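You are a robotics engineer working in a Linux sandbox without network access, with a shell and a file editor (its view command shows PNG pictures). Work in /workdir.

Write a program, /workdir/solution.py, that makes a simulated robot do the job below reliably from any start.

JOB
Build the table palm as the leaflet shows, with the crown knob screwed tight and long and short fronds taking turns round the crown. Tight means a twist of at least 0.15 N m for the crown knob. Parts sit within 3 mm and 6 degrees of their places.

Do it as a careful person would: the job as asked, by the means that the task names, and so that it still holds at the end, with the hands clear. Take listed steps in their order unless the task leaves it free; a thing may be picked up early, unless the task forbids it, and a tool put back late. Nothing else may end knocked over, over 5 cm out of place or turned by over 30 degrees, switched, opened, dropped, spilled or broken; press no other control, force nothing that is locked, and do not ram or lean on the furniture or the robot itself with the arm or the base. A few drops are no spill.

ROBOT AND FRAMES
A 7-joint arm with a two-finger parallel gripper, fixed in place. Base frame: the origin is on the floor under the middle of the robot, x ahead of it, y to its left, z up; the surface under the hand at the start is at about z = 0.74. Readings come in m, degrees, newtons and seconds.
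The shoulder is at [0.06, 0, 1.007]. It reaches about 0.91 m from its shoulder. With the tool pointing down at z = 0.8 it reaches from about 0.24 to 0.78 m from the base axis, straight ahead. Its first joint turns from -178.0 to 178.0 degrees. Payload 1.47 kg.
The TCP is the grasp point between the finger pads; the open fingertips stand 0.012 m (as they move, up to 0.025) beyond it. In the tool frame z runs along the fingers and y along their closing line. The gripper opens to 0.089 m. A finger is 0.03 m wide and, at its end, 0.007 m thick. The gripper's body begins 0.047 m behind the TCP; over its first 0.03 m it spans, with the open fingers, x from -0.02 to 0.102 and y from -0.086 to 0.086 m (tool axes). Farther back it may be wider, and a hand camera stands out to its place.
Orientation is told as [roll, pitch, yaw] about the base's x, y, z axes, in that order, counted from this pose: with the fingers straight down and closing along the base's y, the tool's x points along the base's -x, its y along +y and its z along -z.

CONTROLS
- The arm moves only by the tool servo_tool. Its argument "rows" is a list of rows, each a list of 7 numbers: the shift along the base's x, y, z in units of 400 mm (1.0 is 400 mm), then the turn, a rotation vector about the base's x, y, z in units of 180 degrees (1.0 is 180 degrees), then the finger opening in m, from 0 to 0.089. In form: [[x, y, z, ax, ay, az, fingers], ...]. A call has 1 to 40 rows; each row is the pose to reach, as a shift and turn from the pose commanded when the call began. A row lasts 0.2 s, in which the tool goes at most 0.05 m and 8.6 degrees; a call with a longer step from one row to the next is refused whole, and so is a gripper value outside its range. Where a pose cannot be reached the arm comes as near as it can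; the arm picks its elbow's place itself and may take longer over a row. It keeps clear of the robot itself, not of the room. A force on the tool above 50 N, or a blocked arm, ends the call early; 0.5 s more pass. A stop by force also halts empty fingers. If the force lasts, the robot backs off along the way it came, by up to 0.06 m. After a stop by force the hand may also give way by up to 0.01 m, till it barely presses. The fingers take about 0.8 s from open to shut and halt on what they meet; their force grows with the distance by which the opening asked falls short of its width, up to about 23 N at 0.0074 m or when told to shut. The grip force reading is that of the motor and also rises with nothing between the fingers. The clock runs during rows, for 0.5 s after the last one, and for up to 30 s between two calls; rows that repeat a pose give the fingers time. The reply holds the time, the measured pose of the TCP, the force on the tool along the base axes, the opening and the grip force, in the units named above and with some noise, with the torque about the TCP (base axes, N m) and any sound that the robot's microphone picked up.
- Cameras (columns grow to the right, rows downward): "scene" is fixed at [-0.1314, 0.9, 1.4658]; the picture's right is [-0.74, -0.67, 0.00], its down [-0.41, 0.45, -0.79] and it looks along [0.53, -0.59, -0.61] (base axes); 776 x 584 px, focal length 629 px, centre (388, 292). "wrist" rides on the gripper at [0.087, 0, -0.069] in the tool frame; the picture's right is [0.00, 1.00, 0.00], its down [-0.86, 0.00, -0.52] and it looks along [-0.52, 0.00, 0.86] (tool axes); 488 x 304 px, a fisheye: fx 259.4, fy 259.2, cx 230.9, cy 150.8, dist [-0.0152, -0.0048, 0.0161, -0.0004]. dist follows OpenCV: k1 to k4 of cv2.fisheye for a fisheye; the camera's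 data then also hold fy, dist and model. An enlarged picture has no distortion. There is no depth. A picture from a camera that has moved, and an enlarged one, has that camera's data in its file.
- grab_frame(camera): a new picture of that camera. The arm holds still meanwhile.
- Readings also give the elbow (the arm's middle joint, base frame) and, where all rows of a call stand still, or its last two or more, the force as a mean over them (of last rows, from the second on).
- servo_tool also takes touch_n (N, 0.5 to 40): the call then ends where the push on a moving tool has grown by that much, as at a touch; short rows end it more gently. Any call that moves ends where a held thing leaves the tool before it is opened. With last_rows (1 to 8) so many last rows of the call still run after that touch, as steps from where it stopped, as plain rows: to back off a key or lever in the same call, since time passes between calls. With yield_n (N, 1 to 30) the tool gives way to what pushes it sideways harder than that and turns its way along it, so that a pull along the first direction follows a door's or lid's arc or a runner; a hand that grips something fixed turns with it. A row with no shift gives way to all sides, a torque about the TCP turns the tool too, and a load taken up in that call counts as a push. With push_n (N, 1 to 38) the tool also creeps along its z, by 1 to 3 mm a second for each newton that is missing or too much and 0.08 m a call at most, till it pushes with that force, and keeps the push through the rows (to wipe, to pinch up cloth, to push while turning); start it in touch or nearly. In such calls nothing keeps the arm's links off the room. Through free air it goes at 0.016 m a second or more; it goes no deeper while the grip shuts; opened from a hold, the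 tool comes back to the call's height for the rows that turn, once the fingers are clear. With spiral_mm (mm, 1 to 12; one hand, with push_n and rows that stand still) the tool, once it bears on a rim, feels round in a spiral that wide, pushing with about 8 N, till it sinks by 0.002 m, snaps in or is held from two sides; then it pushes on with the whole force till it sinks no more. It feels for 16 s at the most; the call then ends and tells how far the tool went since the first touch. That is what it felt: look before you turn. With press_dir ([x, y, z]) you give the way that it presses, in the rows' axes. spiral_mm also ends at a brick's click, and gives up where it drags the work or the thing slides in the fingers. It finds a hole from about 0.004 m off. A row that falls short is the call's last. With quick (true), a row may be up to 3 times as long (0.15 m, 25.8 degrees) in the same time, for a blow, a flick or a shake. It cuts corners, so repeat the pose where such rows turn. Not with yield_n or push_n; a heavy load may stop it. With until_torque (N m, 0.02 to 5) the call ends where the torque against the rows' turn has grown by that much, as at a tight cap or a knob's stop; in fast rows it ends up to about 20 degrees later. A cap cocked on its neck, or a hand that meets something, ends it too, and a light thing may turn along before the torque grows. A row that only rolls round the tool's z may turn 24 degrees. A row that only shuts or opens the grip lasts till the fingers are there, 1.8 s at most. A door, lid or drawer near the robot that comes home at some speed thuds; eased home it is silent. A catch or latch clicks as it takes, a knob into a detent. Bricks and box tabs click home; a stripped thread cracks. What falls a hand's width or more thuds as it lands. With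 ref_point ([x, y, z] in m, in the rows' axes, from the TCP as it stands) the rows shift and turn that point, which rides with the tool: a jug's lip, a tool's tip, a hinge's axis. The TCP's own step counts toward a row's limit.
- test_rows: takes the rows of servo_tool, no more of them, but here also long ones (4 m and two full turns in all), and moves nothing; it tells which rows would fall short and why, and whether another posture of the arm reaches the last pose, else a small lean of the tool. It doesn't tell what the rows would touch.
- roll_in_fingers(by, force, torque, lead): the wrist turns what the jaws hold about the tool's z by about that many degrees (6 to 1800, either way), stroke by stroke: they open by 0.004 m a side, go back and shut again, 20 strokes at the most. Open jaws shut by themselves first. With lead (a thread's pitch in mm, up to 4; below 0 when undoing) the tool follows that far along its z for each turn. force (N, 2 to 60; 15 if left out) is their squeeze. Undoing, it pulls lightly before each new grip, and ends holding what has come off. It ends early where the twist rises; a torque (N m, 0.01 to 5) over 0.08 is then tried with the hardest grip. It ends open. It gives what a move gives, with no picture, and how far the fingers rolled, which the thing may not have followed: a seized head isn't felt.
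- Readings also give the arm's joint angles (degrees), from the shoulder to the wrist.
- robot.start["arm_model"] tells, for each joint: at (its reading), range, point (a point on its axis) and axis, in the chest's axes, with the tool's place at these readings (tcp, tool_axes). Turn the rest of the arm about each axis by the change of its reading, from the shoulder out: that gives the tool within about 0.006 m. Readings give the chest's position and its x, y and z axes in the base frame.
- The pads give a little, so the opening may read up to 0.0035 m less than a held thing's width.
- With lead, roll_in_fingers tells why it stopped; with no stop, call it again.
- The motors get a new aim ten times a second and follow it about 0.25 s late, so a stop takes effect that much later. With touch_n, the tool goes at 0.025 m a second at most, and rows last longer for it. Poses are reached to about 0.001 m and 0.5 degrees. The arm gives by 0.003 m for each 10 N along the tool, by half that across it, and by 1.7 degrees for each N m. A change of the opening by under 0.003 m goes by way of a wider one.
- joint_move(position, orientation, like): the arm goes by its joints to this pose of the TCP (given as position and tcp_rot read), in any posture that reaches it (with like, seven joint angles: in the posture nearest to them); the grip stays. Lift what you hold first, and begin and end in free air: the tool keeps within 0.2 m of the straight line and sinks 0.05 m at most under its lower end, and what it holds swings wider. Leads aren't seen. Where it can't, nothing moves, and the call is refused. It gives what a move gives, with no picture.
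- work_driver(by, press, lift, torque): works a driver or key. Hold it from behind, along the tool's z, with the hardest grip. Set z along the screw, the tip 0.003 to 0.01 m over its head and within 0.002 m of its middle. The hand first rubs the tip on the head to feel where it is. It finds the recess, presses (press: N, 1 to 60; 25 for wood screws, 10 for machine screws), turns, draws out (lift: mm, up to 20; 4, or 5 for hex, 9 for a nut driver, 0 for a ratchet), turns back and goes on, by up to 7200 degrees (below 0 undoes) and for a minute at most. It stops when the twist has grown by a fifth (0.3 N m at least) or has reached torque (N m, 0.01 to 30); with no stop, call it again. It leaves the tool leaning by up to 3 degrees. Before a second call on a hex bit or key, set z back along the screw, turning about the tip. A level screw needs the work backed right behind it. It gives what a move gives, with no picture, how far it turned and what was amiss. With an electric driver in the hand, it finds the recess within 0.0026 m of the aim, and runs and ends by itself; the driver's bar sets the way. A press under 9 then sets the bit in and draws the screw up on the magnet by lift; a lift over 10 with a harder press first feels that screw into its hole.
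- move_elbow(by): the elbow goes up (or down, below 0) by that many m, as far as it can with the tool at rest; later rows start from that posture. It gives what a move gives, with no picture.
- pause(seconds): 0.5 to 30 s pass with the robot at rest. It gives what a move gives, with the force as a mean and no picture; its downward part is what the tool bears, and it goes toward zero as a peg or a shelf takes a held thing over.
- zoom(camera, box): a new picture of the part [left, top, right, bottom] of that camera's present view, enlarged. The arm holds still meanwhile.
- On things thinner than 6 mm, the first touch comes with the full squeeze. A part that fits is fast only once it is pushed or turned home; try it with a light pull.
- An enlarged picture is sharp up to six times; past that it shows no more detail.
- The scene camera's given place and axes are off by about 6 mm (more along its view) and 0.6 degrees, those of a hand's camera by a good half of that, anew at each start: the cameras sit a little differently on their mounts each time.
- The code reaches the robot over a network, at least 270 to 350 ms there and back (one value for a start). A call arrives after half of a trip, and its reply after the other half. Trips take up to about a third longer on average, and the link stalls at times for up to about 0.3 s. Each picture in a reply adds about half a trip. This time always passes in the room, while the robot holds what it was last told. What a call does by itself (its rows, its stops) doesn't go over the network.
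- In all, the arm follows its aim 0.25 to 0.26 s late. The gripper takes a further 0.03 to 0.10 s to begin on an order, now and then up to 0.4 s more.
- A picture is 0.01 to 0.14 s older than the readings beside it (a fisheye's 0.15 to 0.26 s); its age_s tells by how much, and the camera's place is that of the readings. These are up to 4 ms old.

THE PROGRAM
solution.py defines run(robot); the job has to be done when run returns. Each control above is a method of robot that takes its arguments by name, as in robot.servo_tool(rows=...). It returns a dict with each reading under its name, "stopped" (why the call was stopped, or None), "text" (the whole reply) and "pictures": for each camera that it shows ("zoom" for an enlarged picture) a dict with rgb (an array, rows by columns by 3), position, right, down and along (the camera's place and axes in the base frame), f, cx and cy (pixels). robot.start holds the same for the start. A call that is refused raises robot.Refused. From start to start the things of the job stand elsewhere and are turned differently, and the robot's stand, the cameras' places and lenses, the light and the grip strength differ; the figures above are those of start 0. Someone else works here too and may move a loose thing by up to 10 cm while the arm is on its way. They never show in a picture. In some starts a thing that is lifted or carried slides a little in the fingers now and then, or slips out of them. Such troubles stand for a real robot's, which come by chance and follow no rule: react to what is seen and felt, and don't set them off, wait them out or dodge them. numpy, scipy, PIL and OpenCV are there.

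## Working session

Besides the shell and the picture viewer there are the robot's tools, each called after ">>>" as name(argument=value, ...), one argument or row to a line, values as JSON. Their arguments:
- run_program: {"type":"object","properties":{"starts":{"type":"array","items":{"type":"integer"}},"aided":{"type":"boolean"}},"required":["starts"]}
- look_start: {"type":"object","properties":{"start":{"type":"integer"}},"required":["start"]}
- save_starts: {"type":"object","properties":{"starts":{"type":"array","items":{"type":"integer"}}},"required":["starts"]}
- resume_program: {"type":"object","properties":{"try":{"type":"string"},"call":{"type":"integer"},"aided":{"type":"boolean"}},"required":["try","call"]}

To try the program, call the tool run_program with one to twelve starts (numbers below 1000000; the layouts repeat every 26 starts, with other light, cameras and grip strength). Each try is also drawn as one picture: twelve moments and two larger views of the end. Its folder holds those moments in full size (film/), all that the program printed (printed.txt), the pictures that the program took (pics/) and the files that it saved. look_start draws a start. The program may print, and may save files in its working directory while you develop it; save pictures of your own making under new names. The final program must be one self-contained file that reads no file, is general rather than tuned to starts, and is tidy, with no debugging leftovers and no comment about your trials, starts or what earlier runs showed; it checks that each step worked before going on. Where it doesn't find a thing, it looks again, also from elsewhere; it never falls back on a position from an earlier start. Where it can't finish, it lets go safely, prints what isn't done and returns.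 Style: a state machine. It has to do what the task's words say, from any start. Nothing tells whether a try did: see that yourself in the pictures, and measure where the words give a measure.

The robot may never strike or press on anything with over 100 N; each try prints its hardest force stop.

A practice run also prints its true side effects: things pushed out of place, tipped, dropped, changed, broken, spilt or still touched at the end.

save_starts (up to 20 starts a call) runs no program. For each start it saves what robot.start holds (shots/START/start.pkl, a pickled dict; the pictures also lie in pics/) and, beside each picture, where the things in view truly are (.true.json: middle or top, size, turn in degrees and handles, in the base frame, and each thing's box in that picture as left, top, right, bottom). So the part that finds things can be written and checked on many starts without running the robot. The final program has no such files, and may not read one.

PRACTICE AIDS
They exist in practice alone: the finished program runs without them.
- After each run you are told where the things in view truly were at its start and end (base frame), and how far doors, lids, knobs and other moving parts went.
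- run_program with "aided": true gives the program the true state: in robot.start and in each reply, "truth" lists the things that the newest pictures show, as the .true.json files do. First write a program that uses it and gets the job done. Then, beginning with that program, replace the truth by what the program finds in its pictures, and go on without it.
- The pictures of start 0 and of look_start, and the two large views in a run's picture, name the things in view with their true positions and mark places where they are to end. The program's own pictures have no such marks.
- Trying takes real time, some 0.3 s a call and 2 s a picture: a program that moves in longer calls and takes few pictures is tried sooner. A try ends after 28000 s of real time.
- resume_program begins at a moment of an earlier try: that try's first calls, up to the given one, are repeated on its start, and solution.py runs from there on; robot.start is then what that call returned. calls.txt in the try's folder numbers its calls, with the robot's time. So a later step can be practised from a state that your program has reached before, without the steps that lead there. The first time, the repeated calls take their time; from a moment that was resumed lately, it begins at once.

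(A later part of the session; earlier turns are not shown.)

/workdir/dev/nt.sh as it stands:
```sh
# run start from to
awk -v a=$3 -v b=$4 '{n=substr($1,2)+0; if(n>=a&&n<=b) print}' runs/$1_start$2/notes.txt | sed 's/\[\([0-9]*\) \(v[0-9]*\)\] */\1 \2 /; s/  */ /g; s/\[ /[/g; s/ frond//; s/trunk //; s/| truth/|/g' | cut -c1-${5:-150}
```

>>> run_program(
  starts=[13,14,15,16,17,18,19,20,21,22],
  aided=false,
)

```text
start 13: the program ran to its end; ended at 2418 s after 1315 calls; force stops 0; side effects: none; picture: runs/026_start13/film.png
truly, at the start (base frame, m): weighted palm pot middle [0.457, 0.191, 0.851], turned -70.0 degrees; trunk foot middle [0.485, 0.337, 0.761], turned -89.0 degrees; trunk section middle [0.337, 0.713, 0.753], turned -88.0 degrees; trunk section middle [0.37, 0.385, 0.761], turned 51.0 degrees; trunk section middle [0.256, 0.396, 0.753], turned -124.0 degrees; trunk section middle [0.284, 0.308, 0.753], turned -117.0 degrees; coconut ring middle [0.361, 0.573, 0.756], turned 165.0 degrees; slotted crown middle [0.572, 0.362, 0.751], turned -31.0 degrees; long frond middle [0.34, 0.035, 0.775], turned -1.0 degrees; short frond middle [0.467, -0.032, 0.794], turned -1.0 degrees; long frond middle [0.338, -0.095, 0.775], turned -1.0 degrees; short frond middle [0.327, -0.03, 0.794], turned -1.0 degrees; long frond middle [0.477, -0.162, 0.775], turned -1.0 degrees; short frond middle [0.312, 0.185, 0.749], turned -153.0 degrees; long frond middle [0.337, -0.16, 0.775], turned -1.0 degrees; short frond middle [0.457, -0.296, 0.75], turned -131.0 degrees
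truly, at the end (base frame, m): weighted palm pot middle [0.457, 0.191, 0.851], turned -70.0 degrees; trunk foot middle [0.457, 0.192, 0.791], turned -105.0 degrees; trunk section middle [0.456, 0.191, 0.898], turned -147.0 degrees; trunk section middle [0.457, 0.191, 0.844], turned 28.0 degrees; trunk section middle [0.457, 0.192, 0.871], turned -141.0 degrees; trunk section middle [0.457, 0.191, 0.817], turned -103.0 degrees; coconut ring middle [0.456, 0.191, 0.92], turned 135.0 degrees; slotted crown middle [0.456, 0.192, 0.939], turned -46.0 degrees; long frond middle [0.374, 0.193, 0.96], turned 179.0 degrees; short frond middle [0.507, 0.24, 0.979], turned 44.0 degrees; long frond middle [0.539, 0.19, 0.96], turned -1.0 degrees; short frond middle [0.504, 0.141, 0.979], turned -46.0 degrees; long frond middle [0.458, 0.274, 0.96], turned 89.0 degrees; short frond middle [0.406, 0.143, 0.979], turned -136.0 degrees; long frond middle [0.454, 0.11, 0.96], turned -91.0 degrees; short frond middle [0.409, 0.243, 0.979], turned 134.0 degrees

start 14: the program ran to its end; ended at 1162 s after 634 calls; force stops 0; side effects: none; picture: runs/026_start14/film.png
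truly, at the start (base frame, m): weighted palm pot middle [0.417, 0.346, 0.851], turned -45.0 degrees; trunk foot middle [0.299, 0.597, 0.753], turned -28.0 degrees; trunk section middle [-0.001, 0.533, 0.756], turned -146.0 degrees; trunk section middle [0.127, 0.732, 0.753], turned 158.0 degrees; trunk section middle [0.27, 0.528, 0.761], turned 50.0 degrees; trunk section middle [0.584, 0.42, 0.753], turned -135.0 degrees; coconut ring middle [0.213, 0.302, 0.748], turned -107.0 degrees; slotted crown middle [0.183, 0.538, 0.759], turned 51.0 degrees; long frond middle [0.497, 0.134, 0.775], turned 44.0 degrees; short frond middle [0.634, 0.176, 0.794], turned 44.0 degrees; long frond middle [0.588, 0.04, 0.775], turned 44.0 degrees; short frond middle [0.534, 0.078, 0.794], turned 44.0 degrees; long frond middle [0.778, 0.042, 0.761], turned 166.0 degrees; short frond middle [0.4, 0.199, 0.75], turned -128.0 degrees; long frond middle [0.671, -0.054, 0.761], turned 103.0 degrees; short frond middle [0.68, 0.129, 0.794], turned 44.0 degrees
truly, at the end (base frame, m): weighted palm pot middle [0.417, 0.347, 0.851], turned -45.0 degrees; trunk foot middle [0.417, 0.347, 0.791], turned -83.0 degrees; trunk section middle [-0.001, 0.533, 0.756], turned -146.0 degrees; trunk section middle [0.417, 0.347, 0.871], turned 94.0 degrees; trunk section middle [0.417, 0.346, 0.817], turned -14.0 degrees; trunk section middle [0.417, 0.346, 0.844], turned -158.0 degrees; coconut ring middle [0.213, 0.302, 0.748], turned -107.0 degrees; slotted crown middle [0.183, 0.538, 0.759], turned 51.0 degrees; long frond middle [0.497, 0.134, 0.775], turned 44.0 degrees; short frond middle [0.634, 0.176, 0.794], turned 44.0 degrees; long frond middle [0.588, 0.04, 0.775], turned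 44.0 degrees; short frond middle [0.534, 0.078, 0.794], turned 44.0 degrees; long frond middle [0.778, 0.042, 0.761], turned 166.0 degrees; short frond middle [0.4, 0.199, 0.75], turned -128.0 degrees; long frond middle [0.671, -0.054, 0.761], turned 103.0 degrees; short frond middle [0.68, 0.129, 0.794], turned 44.0 degrees

start 15: the program ran to its end; ended at 1698 s after 882 calls; force stops 0; side effects: none; picture: runs/026_start15/film.png
truly, at the start (base frame, m): weighted palm pot middle [0.49, 0.15, 0.851], turned -90.0 degrees; trunk foot middle [0.359, 0.61, 0.753], turned -155.0 degrees; trunk section middle [0.616, 0.518, 0.753], turned -49.0 degrees; trunk section middle [0.433, 0.476, 0.761], turned 47.0 degrees; trunk section middle [0.649, 0.2, 0.753], turned 172.0 degrees; trunk section middle [0.358, 0.419, 0.761], turned 62.0 degrees; coconut ring middle [0.389, 0.275, 0.756], turned 13.0 degrees; slotted crown middle [0.599, 0.308, 0.751], turned 74.0 degrees; long frond middle [0.608, 0.002, 0.761], turned -159.0 degrees; short frond middle [0.509, -0.087, 0.794], turned 0.0 degrees; long frond middle [0.486, -0.334, 0.757], turned 2.0 degrees; short frond middle [0.396, 0.168, 0.749], turned -64.0 degrees; long frond middle [0.522, -0.217, 0.775], turned 0.0 degrees; short frond middle [0.278, -0.073, 0.749], turned -33.0 degrees; long frond middle [0.382, -0.217, 0.775], turned 0.0 degrees; short frond middle [0.509, -0.152, 0.794], turned 0.0 degrees
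truly, at the end (base frame, m): weighted palm pot middle [0.49, 0.15, 0.851], turned -91.0 degrees; trunk foot middle [0.49, 0.15, 0.791], turned 168.0 degrees; trunk section middle [0.49, 0.15, 0.898], turned -66.0 degrees; trunk section middle [0.49, 0.15, 0.871], turned 26.0 degrees; trunk section middle [0.49, 0.15, 0.817], turned -158.0 degrees; trunk section middle [0.49, 0.15, 0.844], turned 18.0 degrees; coconut ring middle [0.49, 0.15, 0.92], turned 11.0 degrees; slotted crown middle [0.49, 0.149, 0.939], turned 74.0 degrees; long frond middle [0.418, 0.11, 0.96], turned -151.0 degrees; short frond middle [0.423, 0.169, 0.979], turned 164.0 degrees; long frond middle [0.45, 0.221, 0.96], turned 119.0 degrees; short frond middle [0.47, 0.082, 0.979], turned -106.0 degrees; long frond middle [0.529, 0.078, 0.96], turned -61.0 degrees; short frond middle [0.509, 0.216, 0.979], turned 74.0 degrees; long frond middle [0.562, 0.189, 0.96], turned 29.0 degrees; short frond middle [0.557, 0.13, 0.979], turned -16.0 degrees

start 16: the program ran to its end; ended at 1566 s after 814 calls; force stops 0; side effects: none; picture: runs/026_start16/film.png
truly, at the start (base frame, m): weighted palm pot middle [0.49, 0.1, 0.851], turned -90.0 degrees; trunk foot middle [0.383, 0.437, 0.761], turned -20.0 degrees; trunk section middle [0.263, 0.337, 0.753], turned 126.0 degrees; trunk section middle [0.346, 0.071, 0.753], turned -4.0 degrees; trunk section middle [0.585, 0.349, 0.753], turned 162.0 degrees; trunk section middle [0.352, 0.006, 0.753], turned 120.0 degrees; coconut ring middle [0.373, 0.519, 0.753], turned -88.0 degrees; slotted crown middle [0.349, 0.608, 0.751], turned -70.0 degrees; long frond middle [0.382, -0.072, 0.775], turned 0.0 degrees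; short frond middle [0.509, -0.138, 0.794], turned 0.0 degrees; long frond middle [0.343, -0.243, 0.761], turned 2.0 degrees; short frond middle [0.369, -0.137, 0.794], turned 0.0 degrees; long frond middle [0.484, -0.391, 0.757], turned 0.0 degrees; short frond middle [0.684, 0.107, 0.749], turned -73.0 degrees; long frond middle [0.351, -0.374, 0.757], turned -52.0 degrees; short frond middle [0.509, -0.203, 0.794], turned 0.0 degrees
truly, at the end (base frame, m): weighted palm pot middle [0.49, 0.1, 0.851], turned -90.0 degrees; trunk foot middle [0.49, 0.099, 0.791], turned -73.0 degrees; trunk section middle [0.49, 0.099, 0.898], turned 69.0 degrees; trunk section middle [0.489, 0.1, 0.817], turned -70.0 degrees; trunk section middle [0.49, 0.1, 0.871], turned 138.0 degrees; trunk section middle [0.49, 0.099, 0.844], turned 118.0 degrees; coconut ring middle [0.49, 0.1, 0.92], turned -151.0 degrees; slotted crown middle [0.49, 0.099, 0.939], turned -131.0 degrees; long frond middle [0.544, 0.161, 0.96], turned 49.0 degrees; short frond middle [0.559, 0.104, 0.979], turned 4.0 degrees; long frond middle [0.552, 0.046, 0.96], turned -41.0 degrees; short frond middle [0.485, 0.169, 0.979], turned 94.0 degrees; long frond middle [0.428, 0.153, 0.96], turned 139.0 degrees; short frond middle [0.42, 0.094, 0.979], turned -176.0 degrees; long frond middle [0.436, 0.037, 0.96], turned -131.0 degrees; short frond middle [0.495, 0.03, 0.979], turned -86.0 degrees

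start 17: the program ran to its end; ended at 1340 s after 682 calls; force stops 0; side effects: none; picture: runs/026_start17/film.png
truly, at the start (base frame, m): weighted palm pot middle [0.391, 0.411, 0.851], turned -48.0 degrees; trunk foot middle [0.009, 0.726, 0.753], turned -113.0 degrees; trunk section middle [0.14, 0.774, 0.753], turned -78.0 degrees; trunk section middle [0.068, 0.641, 0.761], turned -56.0 degrees; trunk section middle [0.404, 0.583, 0.753], turned 89.0 degrees; trunk section middle [0.199, 0.356, 0.753], turned 6.0 degrees; coconut ring middle [0.151, 0.527, 0.756], turned 61.0 degrees; slotted crown middle [-0.096, 0.644, 0.751], turned -10.0 degrees; long frond middle [0.392, 0.219, 0.775], turned 45.0 degrees; short frond middle [0.528, 0.263, 0.794], turned 45.0 degrees; long frond middle [0.446, 0.113, 0.761], turned 56.0 degrees; short frond middle [0.737, 0.207, 0.749], turned 76.0 degrees; long frond middle [0.709, 0.117, 0.768], turned 71.0 degrees; short frond middle [0.222, 0.237, 0.74], turned 22.0 degrees; long frond middle [0.598, -0.031, 0.757], turned -5.0 degrees; short frond middle [0.574, 0.217, 0.794], turned 45.0 degrees
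truly, at the end (base frame, m): weighted palm pot middle [0.391, 0.411, 0.851], turned -48.0 degrees; trunk foot middle [0.009, 0.726, 0.753], turned -113.0 degrees; trunk section middle [0.14, 0.774, 0.753], turned -78.0 degrees; trunk section middle [0.068, 0.641, 0.761], turned -56.0 degrees; trunk section middle [0.404, 0.583, 0.753], turned 89.0 degrees; trunk section middle [0.199, 0.356, 0.753], turned 6.0 degrees; coconut ring middle [0.151, 0.527, 0.756], turned 61.0 degrees; slotted crown middle [-0.096, 0.644, 0.751], turned -10.0 degrees; long frond middle [0.392, 0.219, 0.775], turned 45.0 degrees; short frond middle [0.528, 0.263, 0.794], turned 45.0 degrees; long frond middle [0.446, 0.113, 0.761], turned 56.0 degrees; short frond middle [0.737, 0.207, 0.749], turned 76.0 degrees; long frond middle [0.709, 0.117, 0.768], turned 71.0 degrees; short frond middle [0.222, 0.237, 0.74], turned 22.0 degrees; long frond middle [0.598, -0.031, 0.757], turned -5.0 degrees; short frond middle [0.574, 0.217, 0.794], turned 45.0 degrees

start 18: the program ran to its end; ended at 1719 s after 893 calls; force stops 0; side effects: none; picture: runs/026_start18/film.png
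truly, at the start (base frame, m): weighted palm pot middle [0.711, 0.136, 0.851], turned -122.0 degrees; trunk foot middle [0.366, 0.468, 0.753], turned -111.0 degrees; trunk section middle [0.584, 0.504, 0.761], turned -24.0 degrees; trunk section middle [0.453, 0.639, 0.753], turned 141.0 degrees; trunk section middle [0.659, 0.374, 0.753], turned -173.0 degrees; trunk section middle [0.383, 0.235, 0.753], turned -46.0 degrees; coconut ring middle [0.651, 0.3, 0.748], turned 168.0 degrees; slotted crown middle [0.534, 0.579, 0.755], turned -108.0 degrees; long frond middle [0.443, 0.084, 0.757], turned 12.0 degrees; short frond middle [0.609, -0.087, 0.794], turned 0.0 degrees; long frond middle [0.482, -0.152, 0.775], turned 0.0 degrees; short frond middle [0.469, -0.087, 0.794], turned 0.0 degrees; long frond middle [0.666, -0.267, 0.757], turned 7.0 degrees; short frond middle [0.609, -0.022, 0.794], turned 0.0 degrees; long frond middle [0.482, -0.217, 0.775], turned 0.0 degrees; short frond middle [0.431, -0.295, 0.75], turned 3.0 degrees
truly, at the end (base frame, m): weighted palm pot middle [0.628, 0.132, 0.851], turned -125.0 degrees; trunk foot middle [0.628, 0.132, 0.791], turned -102.0 degrees; trunk section middle [0.628, 0.132, 0.871], turned -28.0 degrees; trunk section middle [0.628, 0.133, 0.898], turned 95.0 degrees; trunk section middle [0.628, 0.132, 0.817], turned -165.0 degrees; trunk section middle [0.628, 0.132, 0.844], turned -42.0 degrees; coconut ring middle [0.628, 0.132, 0.92], turned -14.0 degrees; slotted crown middle [0.628, 0.132, 0.939], turned -74.0 degrees; long frond middle [0.651, 0.053, 0.96], turned -74.0 degrees; short frond middle [0.662, 0.192, 0.979], turned 61.0 degrees; long frond middle [0.707, 0.154, 0.96], turned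 16.0 degrees; short frond middle [0.595, 0.07, 0.979], turned -119.0 degrees; long frond middle [0.549, 0.109, 0.96], turned -164.0 degrees; short frond middle [0.689, 0.098, 0.979], turned -29.0 degrees; long frond middle [0.606, 0.211, 0.96], turned 106.0 degrees; short frond middle [0.567, 0.166, 0.979], turned 151.0 degrees

start 19: the program ran to its end; ended at 2067 s after 1131 calls; force stops 0; side effects: none; picture: runs/026_start19/film.png
truly, at the start (base frame, m): weighted palm pot middle [0.466, 0.065, 0.851], turned -85.0 degrees; trunk foot middle [0.28, 0.232, 0.761], turned 96.0 degrees; trunk section middle [0.369, 0.552, 0.753], turned 160.0 degrees; trunk section middle [0.349, 0.217, 0.761], turned 99.0 degrees; trunk section middle [0.284, 0.351, 0.761], turned 103.0 degrees; trunk section middle [0.537, 0.345, 0.753], turned 123.0 degrees; coconut ring middle [0.278, 0.493, 0.754], turned -40.0 degrees; slotted crown middle [0.476, 0.577, 0.751], turned -18.0 degrees; long frond middle [0.295, 0.067, 0.757], turned 128.0 degrees; short frond middle [0.48, -0.15, 0.794], turned -3.0 degrees; long frond middle [0.349, -0.208, 0.775], turned -3.0 degrees; short frond middle [0.34, -0.142, 0.794], turned -3.0 degrees; long frond middle [0.604, -0.343, 0.757], turned 45.0 degrees; short frond middle [0.484, -0.085, 0.794], turned -3.0 degrees; long frond middle [0.359, -0.404, 0.769], turned -119.0 degrees; short frond middle [0.477, -0.215, 0.794], turned -3.0 degrees
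truly, at the end (base frame, m): weighted palm pot middle [0.464, 0.066, 0.851], turned -88.0 degrees; trunk foot middle [0.463, 0.066, 0.791], turned 40.0 degrees; trunk section middle [0.464, 0.066, 0.898], turned 101.0 degrees; trunk section middle [0.464, 0.065, 0.817], turned 79.0 degrees; trunk section middle [0.464, 0.065, 0.871], turned 23.0 degrees; trunk section middle [0.464, 0.066, 0.844], turned 70.0 degrees; coconut ring middle [0.463, 0.065, 0.92], turned -156.0 degrees; slotted crown middle [0.464, 0.066, 0.939], turned -65.0 degrees; long frond middle [0.538, 0.101, 0.96], turned 25.0 degrees; short frond middle [0.529, 0.042, 0.979], turned -20.0 degrees; long frond middle [0.43, 0.141, 0.96], turned 115.0 degrees; short frond middle [0.398, 0.091, 0.979], turned 160.0 degrees; long frond middle [0.498, -0.008, 0.96], turned -65.0 degrees; short frond middle [0.487, 0.132, 0.979], turned 70.0 degrees; long frond middle [0.389, 0.032, 0.96], turned -155.0 degrees; short frond middle [0.44, 0.001, 0.979], turned -110.0 degrees

start 20: the program ran to its end; ended at 1973 s after 1039 calls; force stops 0; side effects: none; picture: runs/026_start20/film.png
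truly, at the start (base frame, m): weighted palm pot middle [0.467, 0.172, 0.851], turned -103.0 degrees; trunk foot middle [0.242, 0.326, 0.753], turned -174.0 degrees; trunk section middle [0.475, 0.299, 0.753], turned 2.0 degrees; trunk section middle [0.336, 0.604, 0.761], turned -134.0 degrees; trunk section middle [0.353, 0.532, 0.761], turned 134.0 degrees; trunk section middle [0.324, 0.433, 0.761], turned -135.0 degrees; coconut ring middle [0.539, 0.534, 0.748], turned -93.0 degrees; slotted crown middle [0.316, 0.199, 0.751], turned 61.0 degrees; long frond middle [0.332, 0.028, 0.775], turned 0.0 degrees; short frond middle [0.459, -0.037, 0.794], turned 0.0 degrees; long frond middle [0.332, -0.102, 0.775], turned 0.0 degrees; short frond middle [0.319, -0.037, 0.794], turned 0.0 degrees; long frond middle [0.664, 0.037, 0.757], turned 87.0 degrees; short frond middle [0.459, 0.028, 0.794], turned 0.0 degrees; long frond middle [0.374, -0.276, 0.757], turned -74.0 degrees; short frond middle [0.459, -0.102, 0.794], turned 0.0 degrees
truly, at the end (base frame, m): weighted palm pot middle [0.466, 0.172, 0.851], turned -103.0 degrees; trunk foot middle [0.466, 0.171, 0.791], turned 179.0 degrees; trunk section middle [0.466, 0.172, 0.817], turned -81.0 degrees; trunk section middle [0.466, 0.172, 0.898], turned 31.0 degrees; trunk section middle [0.466, 0.172, 0.871], turned 98.0 degrees; trunk section middle [0.466, 0.172, 0.844], turned -112.0 degrees; coconut ring middle [0.466, 0.171, 0.92], turned -122.0 degrees; slotted crown middle [0.466, 0.171, 0.939], turned 46.0 degrees; long frond middle [0.523, 0.23, 0.96], turned 46.0 degrees; short frond middle [0.536, 0.172, 0.979], turned 1.0 degrees; long frond middle [0.409, 0.112, 0.96], turned -134.0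 degrees; short frond middle [0.396, 0.17, 0.979], turned -179.0 degrees; long frond middle [0.526, 0.115, 0.96], turned -44.0 degrees; short frond middle [0.468, 0.102, 0.979], turned -89.0 degrees; long frond middle [0.407, 0.228, 0.96], turned 136.0 degrees; short frond middle [0.465, 0.241, 0.979], turned 91.0 degrees

start 21: the program ran to its end; ended at 945 s after 494 calls; force stops 0; side effects: none; picture: runs/026_start21/film.png
truly, at the start (base frame, m): weighted palm pot middle [0.247, 0.356, 0.851], turned 135.0 degrees; trunk foot middle [0.102, 0.45, 0.761], turned 150.0 degrees; trunk section middle [0.004, 0.783, 0.753], turned 163.0 degrees; trunk section middle [0.363, 0.546, 0.753], turned -75.0 degrees; trunk section middle [0.105, 0.768, 0.753], turned -69.0 degrees; trunk section middle [-0.027, 0.508, 0.753], turned -74.0 degrees; coconut ring middle [0.152, 0.549, 0.756], turned 68.0 degrees; slotted crown middle [-0.064, 0.598, 0.757], turned 45.0 degrees; long frond middle [0.362, 0.253, 0.775], turned 45.0 degrees; short frond middle [0.498, 0.297, 0.794], turned 45.0 degrees; long frond middle [0.454, 0.161, 0.775], turned 45.0 degrees; short frond middle [0.399, 0.198, 0.794], turned 45.0 degrees; long frond middle [0.576, 0.021, 0.757], turned -130.0 degrees; short frond middle [0.453, 0.343, 0.794], turned 45.0 degrees; long frond middle [0.5, 0.115, 0.775], turned 45.0 degrees; short frond middle [0.472, 0.495, 0.749], turned 106.0 degrees
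truly, at the end (base frame, m): weighted palm pot middle [0.247, 0.356, 0.851], turned 135.0 degrees; trunk foot middle [0.102, 0.45, 0.761], turned 150.0 degrees; trunk section middle [0.004, 0.783, 0.753], turned 163.0 degrees; trunk section middle [0.363, 0.546, 0.753], turned -75.0 degrees; trunk section middle [0.105, 0.768, 0.753], turned -69.0 degrees; trunk section middle [-0.027, 0.508, 0.753], turned -74.0 degrees; coconut ring middle [0.152, 0.549, 0.756], turned 68.0 degrees; slotted crown middle [-0.064, 0.598, 0.757], turned 45.0 degrees; long frond middle [0.362, 0.253, 0.775], turned 45.0 degrees; short frond middle [0.498, 0.297, 0.794], turned 45.0 degrees; long frond middle [0.454, 0.161, 0.775], turned 45.0 degrees; short frond middle [0.399, 0.198, 0.794], turned 45.0 degrees; long frond middle [0.576, 0.021, 0.757], turned -130.0 degrees; short frond middle [0.453, 0.343, 0.794], turned 45.0 degrees; long frond middle [0.5, 0.115, 0.775], turned 45.0 degrees; short frond middle [0.472, 0.495, 0.749], turned 106.0 degrees

start 22: the program ran to its end; ended at 1884 s after 992 calls; force stops 0; side effects: none; picture: runs/026_start22/film.png
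truly, at the start (base frame, m): weighted palm pot middle [0.49, 0.15, 0.851], turned -90.0 degrees; trunk foot middle [0.381, 0.415, 0.761], turned -101.0 degrees; trunk section middle [0.281, 0.257, 0.753], turned 49.0 degrees; trunk section middle [0.443, 0.536, 0.761], turned 121.0 degrees; trunk section middle [0.347, 0.196, 0.753], turned -141.0 degrees; trunk section middle [0.414, 0.335, 0.761], turned -77.0 degrees; coconut ring middle [0.27, 0.394, 0.748], turned 162.0 degrees; slotted crown middle [0.594, 0.46, 0.751], turned 175.0 degrees; long frond middle [0.382, -0.022, 0.775], turned 0.0 degrees; short frond middle [0.509, -0.087, 0.794], turned 0.0 degrees; long frond middle [0.382, -0.152, 0.775], turned 0.0 degrees; short frond middle [0.327, 0.092, 0.749], turned 78.0 degrees; long frond middle [0.595, -0.316, 0.757], turned -25.0 degrees; short frond middle [0.665, 0.091, 0.75], turned 162.0 degrees; long frond middle [0.382, -0.217, 0.775], turned 0.0 degrees; short frond middle [0.358, -0.362, 0.749], turned -161.0 degrees
truly, at the end (base frame, m): weighted palm pot middle [0.49, 0.15, 0.851], turned -90.0 degrees; trunk foot middle [0.49, 0.15, 0.791], turned -105.0 degrees; trunk section middle [0.49, 0.15, 0.871], turned 23.0 degrees; trunk section middle [0.49, 0.15, 0.898], turned 91.0 degrees; trunk section middle [0.491, 0.15, 0.817], turned -150.0 degrees; trunk section middle [0.49, 0.149, 0.844], turned -91.0 degrees; coconut ring middle [0.49, 0.15, 0.92], turned 132.0 degrees; slotted crown middle [0.49, 0.149, 0.939], turned 160.0 degrees; long frond middle [0.565, 0.183, 0.96], turned 25.0 degrees; short frond middle [0.555, 0.125, 0.979], turned -20.0 degrees; long frond middle [0.524, 0.075, 0.96], turned -65.0 degrees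; short frond middle [0.326, 0.094, 0.75], turned 80.0 degrees; long frond middle [0.415, 0.115, 0.96], turned -155.0 degrees; short frond middle [0.424, 0.173, 0.979], turned 160.0 degrees; long frond middle [0.455, 0.224, 0.96], turned 115.0 degrees; short frond middle [0.514, 0.215, 0.979], turned 70.0 degrees
```

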